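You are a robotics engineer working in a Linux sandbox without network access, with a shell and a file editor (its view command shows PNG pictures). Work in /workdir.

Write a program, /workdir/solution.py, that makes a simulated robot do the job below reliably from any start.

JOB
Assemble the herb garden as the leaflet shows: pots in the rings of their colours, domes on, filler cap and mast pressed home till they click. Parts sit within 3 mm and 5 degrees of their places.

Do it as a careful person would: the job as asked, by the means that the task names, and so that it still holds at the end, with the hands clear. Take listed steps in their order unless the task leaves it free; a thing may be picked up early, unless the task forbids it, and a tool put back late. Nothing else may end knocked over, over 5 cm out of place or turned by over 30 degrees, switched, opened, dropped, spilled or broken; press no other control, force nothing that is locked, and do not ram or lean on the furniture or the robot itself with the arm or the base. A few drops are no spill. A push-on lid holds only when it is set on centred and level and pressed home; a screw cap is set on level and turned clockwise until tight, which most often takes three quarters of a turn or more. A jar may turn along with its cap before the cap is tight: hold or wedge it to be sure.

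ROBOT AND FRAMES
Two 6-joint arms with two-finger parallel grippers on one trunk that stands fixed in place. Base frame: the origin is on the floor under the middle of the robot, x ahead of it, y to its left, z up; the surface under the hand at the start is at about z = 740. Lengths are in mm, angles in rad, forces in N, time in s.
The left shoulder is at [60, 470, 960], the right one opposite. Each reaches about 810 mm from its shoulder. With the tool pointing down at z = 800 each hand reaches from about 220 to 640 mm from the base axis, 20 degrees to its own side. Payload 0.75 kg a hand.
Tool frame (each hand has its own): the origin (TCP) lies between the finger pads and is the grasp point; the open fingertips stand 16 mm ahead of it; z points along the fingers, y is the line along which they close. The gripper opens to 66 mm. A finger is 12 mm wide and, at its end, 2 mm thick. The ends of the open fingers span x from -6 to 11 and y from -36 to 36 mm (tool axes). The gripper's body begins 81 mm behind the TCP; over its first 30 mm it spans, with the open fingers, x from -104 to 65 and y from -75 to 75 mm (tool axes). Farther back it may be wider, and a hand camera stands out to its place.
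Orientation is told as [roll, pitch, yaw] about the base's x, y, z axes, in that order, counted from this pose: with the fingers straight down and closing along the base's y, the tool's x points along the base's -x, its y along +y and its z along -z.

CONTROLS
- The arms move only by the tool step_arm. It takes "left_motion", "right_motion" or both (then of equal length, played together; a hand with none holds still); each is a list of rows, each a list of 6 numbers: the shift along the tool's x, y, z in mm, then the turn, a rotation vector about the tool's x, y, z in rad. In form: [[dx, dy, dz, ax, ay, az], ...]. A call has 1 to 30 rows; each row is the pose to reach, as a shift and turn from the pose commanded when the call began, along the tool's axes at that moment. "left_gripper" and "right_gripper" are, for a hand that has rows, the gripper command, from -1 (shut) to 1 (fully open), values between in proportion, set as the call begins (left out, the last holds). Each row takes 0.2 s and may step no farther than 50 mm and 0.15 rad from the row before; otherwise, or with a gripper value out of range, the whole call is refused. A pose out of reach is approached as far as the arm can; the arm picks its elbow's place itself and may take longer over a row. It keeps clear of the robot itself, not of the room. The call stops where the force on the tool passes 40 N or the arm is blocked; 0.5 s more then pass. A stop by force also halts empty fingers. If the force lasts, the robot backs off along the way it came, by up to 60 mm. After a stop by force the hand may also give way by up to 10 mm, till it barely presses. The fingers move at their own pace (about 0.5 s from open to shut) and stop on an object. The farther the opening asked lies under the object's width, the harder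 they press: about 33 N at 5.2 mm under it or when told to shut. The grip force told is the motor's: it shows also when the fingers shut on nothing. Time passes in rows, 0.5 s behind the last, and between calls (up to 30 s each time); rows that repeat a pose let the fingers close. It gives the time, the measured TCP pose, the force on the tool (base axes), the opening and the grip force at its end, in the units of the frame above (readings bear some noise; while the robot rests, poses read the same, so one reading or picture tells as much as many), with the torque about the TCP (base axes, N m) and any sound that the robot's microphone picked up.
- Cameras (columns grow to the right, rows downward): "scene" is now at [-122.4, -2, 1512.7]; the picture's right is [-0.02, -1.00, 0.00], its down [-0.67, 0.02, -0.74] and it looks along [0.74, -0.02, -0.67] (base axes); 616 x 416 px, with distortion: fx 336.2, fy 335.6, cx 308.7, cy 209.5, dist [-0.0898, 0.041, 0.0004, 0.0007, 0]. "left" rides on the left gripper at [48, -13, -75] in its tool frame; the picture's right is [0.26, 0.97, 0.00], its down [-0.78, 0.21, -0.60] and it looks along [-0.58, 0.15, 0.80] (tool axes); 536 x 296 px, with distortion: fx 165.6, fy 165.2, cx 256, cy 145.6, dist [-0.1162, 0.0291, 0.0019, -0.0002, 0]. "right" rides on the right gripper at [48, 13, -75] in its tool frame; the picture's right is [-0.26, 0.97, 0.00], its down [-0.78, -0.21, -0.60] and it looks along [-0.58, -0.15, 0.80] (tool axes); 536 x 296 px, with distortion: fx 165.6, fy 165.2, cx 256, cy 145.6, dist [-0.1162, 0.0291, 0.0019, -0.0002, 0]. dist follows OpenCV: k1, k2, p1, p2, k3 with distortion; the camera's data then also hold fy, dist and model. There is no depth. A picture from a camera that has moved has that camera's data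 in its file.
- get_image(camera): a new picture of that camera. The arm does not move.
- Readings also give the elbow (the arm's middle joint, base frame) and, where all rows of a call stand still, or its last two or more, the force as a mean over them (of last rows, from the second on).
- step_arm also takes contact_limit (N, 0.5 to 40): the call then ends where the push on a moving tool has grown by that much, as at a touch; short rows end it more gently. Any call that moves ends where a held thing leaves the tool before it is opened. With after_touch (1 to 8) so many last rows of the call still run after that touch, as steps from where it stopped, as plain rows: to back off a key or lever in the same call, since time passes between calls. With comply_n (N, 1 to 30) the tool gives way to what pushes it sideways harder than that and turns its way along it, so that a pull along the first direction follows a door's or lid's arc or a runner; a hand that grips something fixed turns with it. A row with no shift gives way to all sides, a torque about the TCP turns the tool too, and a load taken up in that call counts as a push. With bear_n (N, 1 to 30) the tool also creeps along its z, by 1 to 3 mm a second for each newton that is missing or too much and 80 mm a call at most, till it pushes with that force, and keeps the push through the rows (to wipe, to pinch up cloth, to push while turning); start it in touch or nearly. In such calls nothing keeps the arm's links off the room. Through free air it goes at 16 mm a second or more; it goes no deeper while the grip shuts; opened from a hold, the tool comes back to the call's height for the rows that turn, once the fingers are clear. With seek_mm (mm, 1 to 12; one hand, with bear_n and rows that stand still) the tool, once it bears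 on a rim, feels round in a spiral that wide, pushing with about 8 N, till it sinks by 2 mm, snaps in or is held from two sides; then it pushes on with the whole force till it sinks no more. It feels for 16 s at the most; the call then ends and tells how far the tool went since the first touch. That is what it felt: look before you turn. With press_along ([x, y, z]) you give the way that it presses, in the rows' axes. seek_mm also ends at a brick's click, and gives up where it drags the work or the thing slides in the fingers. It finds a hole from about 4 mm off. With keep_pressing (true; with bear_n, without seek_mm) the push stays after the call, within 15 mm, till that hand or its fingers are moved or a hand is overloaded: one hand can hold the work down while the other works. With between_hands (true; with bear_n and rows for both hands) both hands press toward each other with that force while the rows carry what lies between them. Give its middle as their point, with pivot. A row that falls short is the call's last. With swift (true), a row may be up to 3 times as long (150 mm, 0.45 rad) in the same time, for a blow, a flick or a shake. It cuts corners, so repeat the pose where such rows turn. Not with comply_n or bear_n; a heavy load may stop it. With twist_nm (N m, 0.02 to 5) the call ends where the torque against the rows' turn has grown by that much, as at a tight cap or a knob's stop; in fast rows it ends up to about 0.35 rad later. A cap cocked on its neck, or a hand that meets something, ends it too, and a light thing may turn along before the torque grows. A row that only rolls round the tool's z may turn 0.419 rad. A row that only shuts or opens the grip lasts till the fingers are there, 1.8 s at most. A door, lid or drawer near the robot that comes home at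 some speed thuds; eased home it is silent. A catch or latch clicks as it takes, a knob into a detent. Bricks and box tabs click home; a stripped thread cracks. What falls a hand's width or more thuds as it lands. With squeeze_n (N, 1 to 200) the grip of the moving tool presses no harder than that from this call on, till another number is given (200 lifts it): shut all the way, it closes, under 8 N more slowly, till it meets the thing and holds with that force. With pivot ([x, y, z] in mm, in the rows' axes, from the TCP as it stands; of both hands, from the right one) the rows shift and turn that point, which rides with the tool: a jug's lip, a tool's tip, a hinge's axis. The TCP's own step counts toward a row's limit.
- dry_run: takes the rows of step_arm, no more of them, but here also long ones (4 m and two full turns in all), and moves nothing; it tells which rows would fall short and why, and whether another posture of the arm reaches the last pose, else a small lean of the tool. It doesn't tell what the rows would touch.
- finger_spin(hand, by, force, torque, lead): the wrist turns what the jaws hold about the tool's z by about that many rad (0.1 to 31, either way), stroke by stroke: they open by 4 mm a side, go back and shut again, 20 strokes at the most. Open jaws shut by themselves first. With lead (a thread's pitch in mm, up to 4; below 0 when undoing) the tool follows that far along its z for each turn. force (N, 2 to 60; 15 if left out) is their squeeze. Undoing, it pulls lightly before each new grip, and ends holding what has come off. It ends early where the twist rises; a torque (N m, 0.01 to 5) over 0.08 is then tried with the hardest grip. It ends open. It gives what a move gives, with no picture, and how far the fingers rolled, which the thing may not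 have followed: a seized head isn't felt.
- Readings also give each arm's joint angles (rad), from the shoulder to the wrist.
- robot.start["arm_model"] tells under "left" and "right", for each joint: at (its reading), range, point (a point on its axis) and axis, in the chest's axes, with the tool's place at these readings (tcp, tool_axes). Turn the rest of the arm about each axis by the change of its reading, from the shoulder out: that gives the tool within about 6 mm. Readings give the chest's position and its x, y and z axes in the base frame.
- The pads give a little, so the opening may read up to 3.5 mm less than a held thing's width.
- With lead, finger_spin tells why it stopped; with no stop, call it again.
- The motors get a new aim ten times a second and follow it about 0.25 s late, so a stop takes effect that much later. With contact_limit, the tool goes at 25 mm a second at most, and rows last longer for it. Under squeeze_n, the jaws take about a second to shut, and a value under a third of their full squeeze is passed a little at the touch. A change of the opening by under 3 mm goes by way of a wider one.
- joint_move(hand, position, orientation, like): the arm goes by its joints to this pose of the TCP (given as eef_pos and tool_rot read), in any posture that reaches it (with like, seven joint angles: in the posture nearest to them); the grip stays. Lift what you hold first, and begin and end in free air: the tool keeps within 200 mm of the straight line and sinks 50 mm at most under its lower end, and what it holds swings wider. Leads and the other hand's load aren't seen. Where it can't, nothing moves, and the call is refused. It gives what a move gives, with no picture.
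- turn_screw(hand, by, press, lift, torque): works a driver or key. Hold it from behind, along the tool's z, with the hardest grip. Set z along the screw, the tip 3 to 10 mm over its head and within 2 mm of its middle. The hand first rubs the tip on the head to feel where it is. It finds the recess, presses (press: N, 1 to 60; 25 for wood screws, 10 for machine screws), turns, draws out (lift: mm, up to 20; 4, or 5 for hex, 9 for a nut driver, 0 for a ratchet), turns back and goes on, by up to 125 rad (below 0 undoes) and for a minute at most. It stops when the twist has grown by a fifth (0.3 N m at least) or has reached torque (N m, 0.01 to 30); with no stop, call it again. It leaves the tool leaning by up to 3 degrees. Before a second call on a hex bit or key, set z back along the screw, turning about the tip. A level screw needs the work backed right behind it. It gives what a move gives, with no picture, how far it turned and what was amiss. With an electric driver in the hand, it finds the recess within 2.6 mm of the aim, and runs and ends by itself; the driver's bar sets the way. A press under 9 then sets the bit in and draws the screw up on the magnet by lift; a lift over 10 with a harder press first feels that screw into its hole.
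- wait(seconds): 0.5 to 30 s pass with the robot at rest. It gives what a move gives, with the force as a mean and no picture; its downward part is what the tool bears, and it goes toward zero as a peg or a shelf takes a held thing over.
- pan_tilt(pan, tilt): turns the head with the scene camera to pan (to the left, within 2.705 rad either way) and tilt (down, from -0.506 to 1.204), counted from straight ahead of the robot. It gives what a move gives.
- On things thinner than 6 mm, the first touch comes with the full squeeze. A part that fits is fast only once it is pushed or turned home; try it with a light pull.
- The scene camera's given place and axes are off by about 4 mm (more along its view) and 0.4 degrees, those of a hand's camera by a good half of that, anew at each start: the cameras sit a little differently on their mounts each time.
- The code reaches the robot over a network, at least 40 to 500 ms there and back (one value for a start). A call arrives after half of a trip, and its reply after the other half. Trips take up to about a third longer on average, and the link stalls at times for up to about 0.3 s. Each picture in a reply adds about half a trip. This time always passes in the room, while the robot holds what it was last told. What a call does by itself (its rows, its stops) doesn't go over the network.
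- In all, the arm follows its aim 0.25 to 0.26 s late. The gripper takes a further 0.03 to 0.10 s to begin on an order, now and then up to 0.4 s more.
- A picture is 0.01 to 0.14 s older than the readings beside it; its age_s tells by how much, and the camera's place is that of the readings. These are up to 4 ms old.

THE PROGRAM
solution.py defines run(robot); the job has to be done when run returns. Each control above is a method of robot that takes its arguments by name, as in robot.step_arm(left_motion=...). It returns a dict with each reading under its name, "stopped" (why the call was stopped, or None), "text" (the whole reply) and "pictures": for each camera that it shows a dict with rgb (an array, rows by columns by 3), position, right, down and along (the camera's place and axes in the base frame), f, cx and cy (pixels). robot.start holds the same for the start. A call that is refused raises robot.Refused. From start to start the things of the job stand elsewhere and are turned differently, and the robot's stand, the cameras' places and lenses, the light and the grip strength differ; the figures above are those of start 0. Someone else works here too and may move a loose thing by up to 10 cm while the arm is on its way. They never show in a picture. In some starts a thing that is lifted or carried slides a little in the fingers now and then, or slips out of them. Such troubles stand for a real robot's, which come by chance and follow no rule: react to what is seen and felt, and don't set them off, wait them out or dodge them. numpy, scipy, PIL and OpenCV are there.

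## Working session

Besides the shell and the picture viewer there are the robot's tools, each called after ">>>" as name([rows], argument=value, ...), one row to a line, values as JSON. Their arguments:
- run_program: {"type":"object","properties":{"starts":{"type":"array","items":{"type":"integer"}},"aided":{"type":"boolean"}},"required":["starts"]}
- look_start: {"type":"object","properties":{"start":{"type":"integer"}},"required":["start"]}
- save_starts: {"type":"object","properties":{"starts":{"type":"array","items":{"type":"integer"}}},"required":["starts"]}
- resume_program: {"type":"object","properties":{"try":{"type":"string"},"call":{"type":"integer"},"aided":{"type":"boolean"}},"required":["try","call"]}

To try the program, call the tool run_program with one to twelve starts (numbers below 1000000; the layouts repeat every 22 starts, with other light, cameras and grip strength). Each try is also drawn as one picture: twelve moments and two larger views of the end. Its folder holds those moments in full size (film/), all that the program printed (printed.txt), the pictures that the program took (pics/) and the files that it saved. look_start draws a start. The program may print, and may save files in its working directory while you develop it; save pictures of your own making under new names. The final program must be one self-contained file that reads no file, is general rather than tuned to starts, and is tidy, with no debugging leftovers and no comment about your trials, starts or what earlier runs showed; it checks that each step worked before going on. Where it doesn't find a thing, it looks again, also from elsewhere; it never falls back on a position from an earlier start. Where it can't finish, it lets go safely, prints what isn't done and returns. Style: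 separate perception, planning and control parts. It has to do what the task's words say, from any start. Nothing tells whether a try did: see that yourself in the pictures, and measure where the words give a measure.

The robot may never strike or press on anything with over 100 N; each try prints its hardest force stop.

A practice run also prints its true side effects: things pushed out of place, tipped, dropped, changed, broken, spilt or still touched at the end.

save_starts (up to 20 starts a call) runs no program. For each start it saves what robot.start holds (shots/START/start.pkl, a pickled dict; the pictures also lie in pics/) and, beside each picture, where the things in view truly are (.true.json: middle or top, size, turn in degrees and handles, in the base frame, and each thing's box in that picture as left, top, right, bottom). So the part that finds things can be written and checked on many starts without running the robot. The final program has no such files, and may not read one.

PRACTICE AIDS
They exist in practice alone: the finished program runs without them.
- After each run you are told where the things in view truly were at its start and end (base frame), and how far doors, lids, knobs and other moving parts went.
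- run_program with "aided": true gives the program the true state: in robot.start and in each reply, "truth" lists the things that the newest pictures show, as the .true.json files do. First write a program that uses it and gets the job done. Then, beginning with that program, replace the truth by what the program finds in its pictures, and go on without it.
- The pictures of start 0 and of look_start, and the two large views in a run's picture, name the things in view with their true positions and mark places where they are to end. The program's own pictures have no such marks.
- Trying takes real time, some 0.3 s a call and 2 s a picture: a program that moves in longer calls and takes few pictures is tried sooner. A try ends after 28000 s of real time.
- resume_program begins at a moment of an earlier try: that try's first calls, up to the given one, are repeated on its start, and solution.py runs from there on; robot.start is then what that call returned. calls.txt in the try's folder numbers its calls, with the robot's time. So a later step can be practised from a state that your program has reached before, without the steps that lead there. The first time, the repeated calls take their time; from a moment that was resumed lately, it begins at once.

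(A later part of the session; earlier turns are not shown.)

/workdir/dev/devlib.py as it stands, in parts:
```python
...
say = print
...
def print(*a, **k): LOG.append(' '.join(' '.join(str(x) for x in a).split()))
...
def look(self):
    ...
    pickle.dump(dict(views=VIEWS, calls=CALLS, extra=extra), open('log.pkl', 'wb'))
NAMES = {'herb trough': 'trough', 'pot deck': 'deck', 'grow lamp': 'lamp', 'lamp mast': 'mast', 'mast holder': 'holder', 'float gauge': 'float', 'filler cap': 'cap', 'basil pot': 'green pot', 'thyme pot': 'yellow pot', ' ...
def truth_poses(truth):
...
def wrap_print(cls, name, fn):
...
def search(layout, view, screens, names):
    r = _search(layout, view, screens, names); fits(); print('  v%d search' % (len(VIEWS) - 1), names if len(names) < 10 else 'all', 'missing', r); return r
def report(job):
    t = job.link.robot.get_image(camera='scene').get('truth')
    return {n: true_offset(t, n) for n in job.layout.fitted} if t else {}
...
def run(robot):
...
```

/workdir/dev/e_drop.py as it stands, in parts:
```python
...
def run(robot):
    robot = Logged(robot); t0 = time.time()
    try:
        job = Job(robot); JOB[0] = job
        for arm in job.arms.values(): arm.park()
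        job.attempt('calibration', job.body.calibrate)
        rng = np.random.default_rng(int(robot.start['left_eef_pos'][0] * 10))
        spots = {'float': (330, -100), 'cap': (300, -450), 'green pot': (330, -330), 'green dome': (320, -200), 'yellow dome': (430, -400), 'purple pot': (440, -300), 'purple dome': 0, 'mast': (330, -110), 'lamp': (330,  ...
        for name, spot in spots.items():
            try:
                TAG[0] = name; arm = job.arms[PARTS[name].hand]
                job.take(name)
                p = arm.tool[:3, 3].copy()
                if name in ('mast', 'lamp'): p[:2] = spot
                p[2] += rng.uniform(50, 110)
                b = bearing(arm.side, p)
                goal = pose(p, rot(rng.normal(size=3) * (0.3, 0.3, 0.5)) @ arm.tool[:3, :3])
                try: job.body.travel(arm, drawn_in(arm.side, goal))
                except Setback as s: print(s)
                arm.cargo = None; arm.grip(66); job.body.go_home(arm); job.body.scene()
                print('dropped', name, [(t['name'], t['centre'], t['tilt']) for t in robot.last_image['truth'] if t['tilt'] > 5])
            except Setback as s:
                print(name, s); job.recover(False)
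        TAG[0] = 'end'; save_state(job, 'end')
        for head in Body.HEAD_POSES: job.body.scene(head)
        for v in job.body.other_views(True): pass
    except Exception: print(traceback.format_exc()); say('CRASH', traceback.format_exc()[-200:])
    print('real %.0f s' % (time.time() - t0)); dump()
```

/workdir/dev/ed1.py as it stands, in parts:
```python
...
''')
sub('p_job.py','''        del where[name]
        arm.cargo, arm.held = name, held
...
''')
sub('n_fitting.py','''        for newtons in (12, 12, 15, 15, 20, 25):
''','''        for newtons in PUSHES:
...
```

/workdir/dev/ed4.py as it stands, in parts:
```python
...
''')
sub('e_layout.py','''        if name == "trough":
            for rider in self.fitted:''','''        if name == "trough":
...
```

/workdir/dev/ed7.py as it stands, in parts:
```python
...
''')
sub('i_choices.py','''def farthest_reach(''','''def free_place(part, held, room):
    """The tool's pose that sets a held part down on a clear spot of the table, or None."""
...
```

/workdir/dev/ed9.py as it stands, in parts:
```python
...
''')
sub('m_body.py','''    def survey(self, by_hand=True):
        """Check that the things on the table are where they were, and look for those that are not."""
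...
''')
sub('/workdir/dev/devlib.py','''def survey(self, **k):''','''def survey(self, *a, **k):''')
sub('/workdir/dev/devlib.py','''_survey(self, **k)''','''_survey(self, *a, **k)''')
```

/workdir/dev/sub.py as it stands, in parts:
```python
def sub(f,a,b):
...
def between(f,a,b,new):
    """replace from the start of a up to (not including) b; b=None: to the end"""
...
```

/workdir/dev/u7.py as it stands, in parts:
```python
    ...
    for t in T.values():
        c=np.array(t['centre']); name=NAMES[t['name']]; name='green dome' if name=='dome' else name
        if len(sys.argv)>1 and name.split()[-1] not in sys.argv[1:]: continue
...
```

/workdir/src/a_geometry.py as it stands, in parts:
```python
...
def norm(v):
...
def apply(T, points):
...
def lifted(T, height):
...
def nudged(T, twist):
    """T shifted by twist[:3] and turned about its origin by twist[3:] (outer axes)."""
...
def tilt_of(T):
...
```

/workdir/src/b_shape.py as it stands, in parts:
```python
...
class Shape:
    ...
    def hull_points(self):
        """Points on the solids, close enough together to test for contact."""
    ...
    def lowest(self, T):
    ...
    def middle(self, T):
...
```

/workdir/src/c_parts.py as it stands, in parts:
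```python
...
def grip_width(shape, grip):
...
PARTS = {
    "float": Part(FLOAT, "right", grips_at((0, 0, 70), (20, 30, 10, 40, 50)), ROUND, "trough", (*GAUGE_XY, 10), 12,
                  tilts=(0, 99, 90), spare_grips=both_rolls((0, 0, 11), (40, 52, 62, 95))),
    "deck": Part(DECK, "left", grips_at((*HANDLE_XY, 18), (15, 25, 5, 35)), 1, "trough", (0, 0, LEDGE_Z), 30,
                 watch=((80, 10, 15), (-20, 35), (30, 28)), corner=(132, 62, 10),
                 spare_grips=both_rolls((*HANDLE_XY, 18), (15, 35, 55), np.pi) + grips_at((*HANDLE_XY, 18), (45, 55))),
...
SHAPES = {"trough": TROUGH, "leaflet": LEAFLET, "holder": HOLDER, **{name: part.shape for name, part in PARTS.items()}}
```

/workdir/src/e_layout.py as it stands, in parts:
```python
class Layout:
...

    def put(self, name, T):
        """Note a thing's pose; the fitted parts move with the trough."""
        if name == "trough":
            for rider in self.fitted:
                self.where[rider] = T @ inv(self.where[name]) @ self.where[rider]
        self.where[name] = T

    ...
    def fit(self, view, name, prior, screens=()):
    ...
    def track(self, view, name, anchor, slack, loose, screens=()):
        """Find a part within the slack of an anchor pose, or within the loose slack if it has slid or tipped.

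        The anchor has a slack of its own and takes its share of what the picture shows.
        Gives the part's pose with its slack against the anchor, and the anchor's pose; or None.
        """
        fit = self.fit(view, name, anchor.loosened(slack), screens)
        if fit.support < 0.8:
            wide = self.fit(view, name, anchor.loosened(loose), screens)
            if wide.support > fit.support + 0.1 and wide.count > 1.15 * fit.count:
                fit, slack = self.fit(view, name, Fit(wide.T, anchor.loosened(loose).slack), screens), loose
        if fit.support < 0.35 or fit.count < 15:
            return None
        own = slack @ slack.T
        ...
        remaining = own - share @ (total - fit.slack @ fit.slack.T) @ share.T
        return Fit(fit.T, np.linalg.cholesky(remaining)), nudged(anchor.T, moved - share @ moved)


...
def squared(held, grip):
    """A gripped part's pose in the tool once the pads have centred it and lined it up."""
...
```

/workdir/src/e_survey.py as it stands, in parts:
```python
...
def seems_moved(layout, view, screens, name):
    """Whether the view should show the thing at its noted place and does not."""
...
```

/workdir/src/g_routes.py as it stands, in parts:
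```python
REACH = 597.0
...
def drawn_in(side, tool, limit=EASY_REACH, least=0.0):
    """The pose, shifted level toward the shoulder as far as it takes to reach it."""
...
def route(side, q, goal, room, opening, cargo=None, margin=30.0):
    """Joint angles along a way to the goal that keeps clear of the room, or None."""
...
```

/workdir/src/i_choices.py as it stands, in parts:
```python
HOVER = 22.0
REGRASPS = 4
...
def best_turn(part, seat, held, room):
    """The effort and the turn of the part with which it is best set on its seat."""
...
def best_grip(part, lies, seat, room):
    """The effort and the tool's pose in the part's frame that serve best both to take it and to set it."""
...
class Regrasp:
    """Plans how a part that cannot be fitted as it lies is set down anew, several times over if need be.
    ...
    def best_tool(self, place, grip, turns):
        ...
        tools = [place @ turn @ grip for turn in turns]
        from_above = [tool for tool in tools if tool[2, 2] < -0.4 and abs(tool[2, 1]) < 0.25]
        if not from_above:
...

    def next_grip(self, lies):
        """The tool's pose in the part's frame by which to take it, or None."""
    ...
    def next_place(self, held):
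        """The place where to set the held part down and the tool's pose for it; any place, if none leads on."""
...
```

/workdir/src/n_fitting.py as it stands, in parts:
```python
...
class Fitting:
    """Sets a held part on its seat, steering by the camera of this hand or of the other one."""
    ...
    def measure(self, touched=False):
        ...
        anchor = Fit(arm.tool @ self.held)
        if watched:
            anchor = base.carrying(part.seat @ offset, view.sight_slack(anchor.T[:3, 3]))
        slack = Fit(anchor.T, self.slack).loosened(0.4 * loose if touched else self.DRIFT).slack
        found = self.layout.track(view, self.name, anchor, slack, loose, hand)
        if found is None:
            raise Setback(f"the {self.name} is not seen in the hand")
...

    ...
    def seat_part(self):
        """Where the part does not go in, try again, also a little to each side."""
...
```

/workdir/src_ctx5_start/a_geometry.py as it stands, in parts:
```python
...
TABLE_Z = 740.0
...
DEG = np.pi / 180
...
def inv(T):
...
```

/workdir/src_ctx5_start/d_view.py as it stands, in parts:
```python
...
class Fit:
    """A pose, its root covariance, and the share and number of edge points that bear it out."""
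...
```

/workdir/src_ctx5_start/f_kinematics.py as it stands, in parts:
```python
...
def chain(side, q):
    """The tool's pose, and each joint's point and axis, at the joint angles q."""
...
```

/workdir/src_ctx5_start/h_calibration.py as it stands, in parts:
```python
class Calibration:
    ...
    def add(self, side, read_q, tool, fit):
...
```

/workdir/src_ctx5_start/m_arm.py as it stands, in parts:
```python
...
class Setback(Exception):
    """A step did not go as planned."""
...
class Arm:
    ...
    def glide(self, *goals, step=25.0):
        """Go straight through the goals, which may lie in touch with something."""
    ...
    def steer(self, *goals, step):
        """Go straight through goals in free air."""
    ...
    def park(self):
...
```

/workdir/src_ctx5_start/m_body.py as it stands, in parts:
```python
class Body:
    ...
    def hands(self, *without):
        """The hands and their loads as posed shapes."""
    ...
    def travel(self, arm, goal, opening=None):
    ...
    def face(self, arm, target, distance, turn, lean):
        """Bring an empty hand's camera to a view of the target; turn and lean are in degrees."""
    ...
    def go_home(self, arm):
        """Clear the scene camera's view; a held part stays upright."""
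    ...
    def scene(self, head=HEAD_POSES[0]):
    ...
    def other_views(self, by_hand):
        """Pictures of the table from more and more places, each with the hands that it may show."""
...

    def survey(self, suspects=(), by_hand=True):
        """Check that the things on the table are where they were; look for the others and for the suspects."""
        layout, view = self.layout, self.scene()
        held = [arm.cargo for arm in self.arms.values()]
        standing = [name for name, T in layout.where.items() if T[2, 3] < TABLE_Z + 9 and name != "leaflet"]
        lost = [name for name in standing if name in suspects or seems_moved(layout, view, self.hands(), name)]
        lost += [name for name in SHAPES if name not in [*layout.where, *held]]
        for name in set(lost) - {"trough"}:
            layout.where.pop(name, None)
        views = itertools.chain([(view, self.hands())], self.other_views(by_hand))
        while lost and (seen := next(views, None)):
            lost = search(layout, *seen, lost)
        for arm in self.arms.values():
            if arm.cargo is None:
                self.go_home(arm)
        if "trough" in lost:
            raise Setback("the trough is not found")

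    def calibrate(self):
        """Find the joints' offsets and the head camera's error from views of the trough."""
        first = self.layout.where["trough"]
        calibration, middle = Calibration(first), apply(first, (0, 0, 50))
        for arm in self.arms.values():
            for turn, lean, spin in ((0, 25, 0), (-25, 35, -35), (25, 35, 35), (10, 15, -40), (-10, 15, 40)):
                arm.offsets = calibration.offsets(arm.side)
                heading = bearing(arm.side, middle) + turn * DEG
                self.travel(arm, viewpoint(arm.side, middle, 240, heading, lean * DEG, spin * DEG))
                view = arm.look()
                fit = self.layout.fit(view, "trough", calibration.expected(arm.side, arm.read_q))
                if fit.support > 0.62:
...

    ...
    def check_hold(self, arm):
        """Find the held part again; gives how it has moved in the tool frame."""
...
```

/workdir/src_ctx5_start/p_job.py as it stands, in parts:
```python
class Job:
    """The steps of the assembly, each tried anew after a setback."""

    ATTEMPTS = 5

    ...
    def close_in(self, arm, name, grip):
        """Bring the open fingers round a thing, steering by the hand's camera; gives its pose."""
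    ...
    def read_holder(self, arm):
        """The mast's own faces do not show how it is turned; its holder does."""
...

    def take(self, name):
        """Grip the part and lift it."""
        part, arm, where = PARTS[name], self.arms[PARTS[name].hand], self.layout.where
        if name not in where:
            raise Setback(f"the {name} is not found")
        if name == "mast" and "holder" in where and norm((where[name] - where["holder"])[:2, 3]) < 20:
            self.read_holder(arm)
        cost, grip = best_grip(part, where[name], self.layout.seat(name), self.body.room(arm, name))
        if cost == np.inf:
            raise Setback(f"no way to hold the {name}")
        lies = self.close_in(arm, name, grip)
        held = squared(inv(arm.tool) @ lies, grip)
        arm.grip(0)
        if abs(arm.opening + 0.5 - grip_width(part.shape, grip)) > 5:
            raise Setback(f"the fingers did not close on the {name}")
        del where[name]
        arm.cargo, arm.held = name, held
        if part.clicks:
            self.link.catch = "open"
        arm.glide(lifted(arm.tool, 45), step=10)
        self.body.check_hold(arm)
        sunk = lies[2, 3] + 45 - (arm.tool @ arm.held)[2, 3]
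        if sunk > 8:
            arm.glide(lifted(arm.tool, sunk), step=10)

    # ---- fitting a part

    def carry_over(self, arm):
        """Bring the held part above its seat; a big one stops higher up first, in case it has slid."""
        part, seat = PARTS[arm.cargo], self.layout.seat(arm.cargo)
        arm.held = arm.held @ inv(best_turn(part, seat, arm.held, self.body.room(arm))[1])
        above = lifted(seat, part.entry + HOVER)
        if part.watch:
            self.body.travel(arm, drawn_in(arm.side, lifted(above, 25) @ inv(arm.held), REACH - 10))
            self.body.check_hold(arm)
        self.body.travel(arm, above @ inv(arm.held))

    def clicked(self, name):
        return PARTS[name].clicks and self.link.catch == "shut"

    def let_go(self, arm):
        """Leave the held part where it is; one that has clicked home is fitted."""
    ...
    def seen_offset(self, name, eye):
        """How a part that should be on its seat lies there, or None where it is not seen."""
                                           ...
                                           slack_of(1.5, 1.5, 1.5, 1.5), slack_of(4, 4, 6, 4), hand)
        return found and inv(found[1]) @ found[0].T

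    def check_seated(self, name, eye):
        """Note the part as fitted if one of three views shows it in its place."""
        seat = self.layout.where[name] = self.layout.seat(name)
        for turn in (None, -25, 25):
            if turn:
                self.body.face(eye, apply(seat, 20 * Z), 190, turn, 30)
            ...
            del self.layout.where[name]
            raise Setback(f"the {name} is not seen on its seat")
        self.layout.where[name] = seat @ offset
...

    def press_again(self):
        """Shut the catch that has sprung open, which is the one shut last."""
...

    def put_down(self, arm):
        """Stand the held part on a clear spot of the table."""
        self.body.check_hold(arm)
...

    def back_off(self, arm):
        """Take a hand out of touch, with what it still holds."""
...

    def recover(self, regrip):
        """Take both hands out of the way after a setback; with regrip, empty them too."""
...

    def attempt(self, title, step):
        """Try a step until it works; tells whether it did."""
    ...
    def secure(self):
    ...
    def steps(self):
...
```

```bash
cd /workdir/dev; python - <<'E'
from sub import *
sub('i_choices.py','abs(tool[2, 1]) < 0.25]','abs(tool[2, 1]) < 0.55]')
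# ---- body
between('m_body.py','    def survey(','    def calibrate(','''    def survey(self, suspects=(), by_hand=True):
        """Check that the things on the table are where they were; look for the others and for the suspects."""
        layout, view = self.layout, self.scene()
        held = [arm.cargo for arm in self.arms.values()]
        on_table = [name for name, T in layout.where.items()
                    if SHAPES[name].lowest(T) < TABLE_Z + 9 and name != "leaflet"]
        sought = [name for name in on_table if name in suspects or seems_moved(layout, view, self.hands(), name)]
        sought += [name for name in SHAPES if name not in [*layout.where, *held]]
        for name in set(sought) - {"trough"}:
            layout.where.pop(name, None)
        lost, views = sought, itertools.chain([(view, self.hands())], self.other_views(by_hand))
        while lost and (seen := next(views, None)):
            lost = search(layout, *seen, lost)
        for name in layout.handled.intersection(sought, layout.where):
            self.inspect(name)
        for arm in self.arms.values():
            if arm.cargo is None:
                self.go_home(arm)
        if "trough" in lost and ("trough" not in on_table or seems_moved(layout, self.scene(), self.hands(), "trough")):
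            raise Setback("the trough is not found")

    def inspect(self, name):
        """Take a close look at how a part lies that may have fallen."""
        arm = self.arms[PARTS[name].hand]
        if arm.cargo is None:
            self.face(arm, SHAPES[name].middle(self.layout.where[name]), 220, 0, 25)
            search(self.layout, arm.look(), self.hands(arm), [name])

''')
# ---- fitting
sub('n_fitting.py','''        if watched:
            self.seat = anchored @ inv(offset)
        else:
            self.seat, arm.held = base.T @ part.seat, self.held
''','''        self.seat = anchored @ inv(offset) if watched else base.T @ part.seat
        if not watched or tilt_of(inv(arm.held) @ self.held) > 6 * DEG:
            arm.held = self.held
''')
sub('e_layout.py','return Fit(fit.T, np.linalg.cholesky(remaining)), nudged','return Fit(fit.T, np.linalg.cholesky(remaining), fit.support), nudged')
# ---- job
between('p_job.py','    def take(','    # ---- fitting a part','''    def take(self, name):
        """Grip the part and lift it; tells whether it can be fitted from that grip."""
        part, arm, where = PARTS[name], self.arms[PARTS[name].hand], self.layout.where
        if name == "mast" and "holder" in where and norm((where[name] - lifted(where["holder"], 8))[:3, 3]) < 20:
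            self.read_holder(arm)
        seat, room = self.layout.seat(name), self.body.room(arm, name)
        cost, grip = best_grip(part, where[name], seat, room)
        if cost == np.inf:
            grip = Regrasp(part, seat, room).next_grip(where[name])
        if grip is None:
            raise Setback(f"no way to hold the {name}")
        lies = self.close_in(arm, name, grip)
        held = squared(inv(arm.tool) @ lies, grip)
        self.layout.handled.add(name)
        arm.grip(0)
        if abs(arm.opening + 0.5 - grip_width(part.shape, grip)) > 5:
            raise Setback(f"the fingers did not close on the {name}")
        del where[name]
        arm.cargo, arm.held = name, held
        if part.clicks:
            self.link.catch = "open"
        arm.glide(lifted(arm.tool, 45), step=10)
        self.body.check_hold(arm)
        sunk = part.shape.lowest(lies) + 45 - part.shape.lowest(arm.tool @ arm.held)
        if sunk > 8:
            arm.glide(lifted(arm.tool, sunk), step=10)
        return cost < np.inf

    def put_down(self, arm):
        """Set the held part on a clear spot of the table, where it is best taken anew."""
        self.body.check_hold(arm)
        name, plan = arm.cargo, Regrasp(PARTS[arm.cargo], self.layout.seat(arm.cargo), self.body.room(arm))
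        place, tool = plan.next_place(arm.held)
        if tool is None:
            raise Setback(f"no room to put the {name} down")
        self.body.travel(arm, lifted(tool, 25))
        arm.steer(lifted(tool, 6), step=8)
        arm.glide(lifted(tool, -3), step=3)
        self.let_go(arm)
        self.layout.put(name, place)

    def take_to_fit(self, name):
        for _ in range(REGRASPS + 1):
            if self.take(name):
                return
            self.put_down(self.arms[PARTS[name].hand])
        raise Setback(f"no good grip on the {name}")

''')
sub('p_job.py','''        return found and inv(found[1]) @ found[0].T
''','''        return inv(found[1]) @ found[0].T if found and found[0].support > 0.55 else None
''')
sub('p_job.py','''        for turn in (None, -25, 25):
            if turn:''','''        for turn in turns:
            if turn:''')
sub('p_job.py','''    def check_seated(self, name, eye):
        """Note the part as fitted if one of three views shows it in its place."""''','''    def check_seated(self, name, eye, turns=(None, -25, 25)):
        """Note the part as fitted if one of the views shows it in its place; None is the view from where the eye is."""''')
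sub('p_job.py','''            raise Setback(f"the {name} is not seen on its seat")''','''            raise Setback(f"the {name} is not found")''')
sub('p_job.py','''        if arm.cargo is None:
            self.take(name)
''','''        if arm.cargo is None:
            if name not in self.layout.where:
                return self.check_seated(name, arm, (-25, 25))
            self.take_to_fit(name)
''')
between('p_job.py','    def put_down(self, arm):\n        """Stand','    def back_off','')
between('p_job.py','    def recover(','    def attempt(','''    def renew_grip(self, arm, anyway):
        """Put a held part down if it cannot be fitted as it is held, or anyway."""
        if arm.cargo is None:
            return
        if anyway or best_turn(PARTS[arm.cargo], self.layout.seat(arm.cargo), arm.held, self.body.room(arm))[0] == np.inf:
            self.put_down(arm)

    def recover(self, regrip):
        """Take both hands out of the way after a setback; with regrip, empty them too."""
        moves = (lambda arm: self.link("wait", seconds=0.5), self.back_off,
                 lambda arm: self.renew_grip(arm, regrip), self.body.go_home)
        for move, arm in itertools.product(moves, self.arms.values()):
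            try:
                move(arm)
            except Setback as setback:
                print(f"While backing off: {setback}")

''')
E
./build.sh; sed -n 1,60p ../src/p_job.py | head -5
```

```text
2183 solution.py


class Job:
    """The steps of the assembly, each tried anew after a setback."""
```

```bash
cd /workdir/dev; python - <<'E'
from sub import *
between('p_job.py','    def check_seated(','    def press_again(','''    def check_seated(self, name, eye, turns=(None, -25, 25)):
        """Whether a view shows the part in its place; the turn None is the view from where the eye is."""
        seat = self.layout.where[name] = self.layout.seat(name)
        for turn in turns:
            if turn:
                self.body.face(eye, apply(seat, 20 * Z), 190, turn, 30)
            offset = self.seen_offset(name, eye)
            if offset is not None and norm(offset[:3, 3]) < 3.5 and tilt_of(offset) < 4 * DEG:
                self.layout.fitted.append(name)
                return True
        if offset is None:
            del self.layout.where[name]
        else:
            self.layout.where[name] = seat @ offset
        return False

    def fit_part(self, name):
        arm = self.arms[PARTS[name].hand]
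        if arm.cargo is None:
            if name in self.layout.handled and not self.layout.on_table(name) and self.check_seated(name, arm, (-25, 25)):
                return
            self.take_to_fit(name)
        self.carry_over(arm)
        fitting = Fitting(self.body, arm)
        fitting.seat_part()
        self.let_go(arm)
        if name not in self.layout.fitted and not self.check_seated(name, fitting.eye):
            raise Setback(f"the {name} does not sit right")

''')
sub('p_job.py','''self.layout.where
        if name == "mast" and "holder"''','''self.layout.where
        if name not in where:
            raise Setback(f"the {name} is not found")
        if name == "mast" and "holder"''')
sub('e_layout.py','''    def put(self, name, T):''','''    def on_table(self, name):
        return name in self.where and SHAPES[name].lowest(self.where[name]) < TABLE_Z + 9

    def put(self, name, T):''')
sub('m_body.py','''        on_table = [name for name, T in layout.where.items()
                    if SHAPES[name].lowest(T) < TABLE_Z + 9 and name != "leaflet"]
''','''        on_table = [name for name in layout.where if layout.on_table(name) and name != "leaflet"]
''')
sub('p_job.py','ATTEMPTS = 5','ATTEMPTS = 6')
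sub('/workdir/dev/devlib.py',"def report(job):","""def _t(T): return '(%.0f %.0f %.0f) tilt %.0f' % (*T[:3, 3], tilt_of(T) / DEG)
def _truth(job, name):
    key = 'seedling dome' if 'dome' in name else [k for k, v in NAMES.items() if v == name][0]
    return [(t['centre'], t['tilt']) for t in job.link.robot.last_image.get('truth') or [] if t['name'] == key]
wrap_print(Body, 'inspect', lambda self, r, name: print('  inspected', name, SHAPES[name].middle(self.layout.where[name]), _t(self.layout.where[name]), 'TRUE', _truth(self, name)))
wrap_print(Job, 'put_down', lambda self, r, arm: print('  put down', [(n, _t(T)) for n, T in self.layout.where.items() if n in self.layout.handled and n not in self.layout.fitted], 'lean %.0f' % (np.arccos(-arm.tool[2, 2]) / DEG)))
def report(job):""")
E
cat > e_slip.py <<'E'
RESUME = None
_carry = Job.carry_over
DROPPED = set(); RNG = [None]
CHANCE = {'float': .3, 'deck': .15, 'cap': .5, 'green pot': .3, 'yellow pot': .2, 'purple pot': .3, 'green dome': .3, 'yellow dome': .2, 'purple dome': .2, 'mast': .6, 'lamp': .8}
def carry_over(self, arm):
    name = arm.cargo
    if RNG[0] is None: RNG[0] = np.random.default_rng(int(self.link.start['left_eef_pos'][0] * 10))
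    if name not in DROPPED:
        DROPPED.add(name)
        if RNG[0].uniform() < CHANCE[name]:
            part, seat = PARTS[name], self.layout.seat(name)
            held = arm.held @ inv(best_turn(part, seat, arm.held, self.body.room(arm))[1])
            goal = drawn_in(arm.side, lifted(seat, part.entry + HOVER + 25) @ inv(held), REACH - 10)
            path = route(arm.side, arm.q, goal, self.body.room(arm), arm.opening, apply(arm.held, part.shape.hull_points()))
            if path:
                n = max(1, int(len(path) * RNG[0].uniform(0.1, 0.6))); arm.run(path[:n])
                tip = nudged(arm.tool, np.r_[0, 0, 0, RNG[0].normal(size=3) * 0.15])
                try: arm.glide(tip)
                except Setback: pass
                arm.grip(66); arm.grip(0); self.body.scene()
                print('DROPPED', name, 'from', arm.tool[:3, 3], _truth(self, name)); say('dropped', name)
                raise Setback('test drop')
    return _carry(self, arm)
Job.carry_over = carry_over
def assemble(self):
    for arm in self.arms.values(): arm.park()
    bad = []
    for title, step in self.steps():
        if 'dome' in title and title.replace('dome', 'pot') in bad: continue
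        if title in PARTS and PARTS[title].base in bad: continue
        if not (self.attempt(title, step) and self.secure()):
            bad.append(title); self.link.catch = None
            if title == 'calibration': break
    print('failed:', bad)
Job.assemble = assemble
E
./build.sh devlib.py e_slip.py
```

```text
2355 solution.py
```

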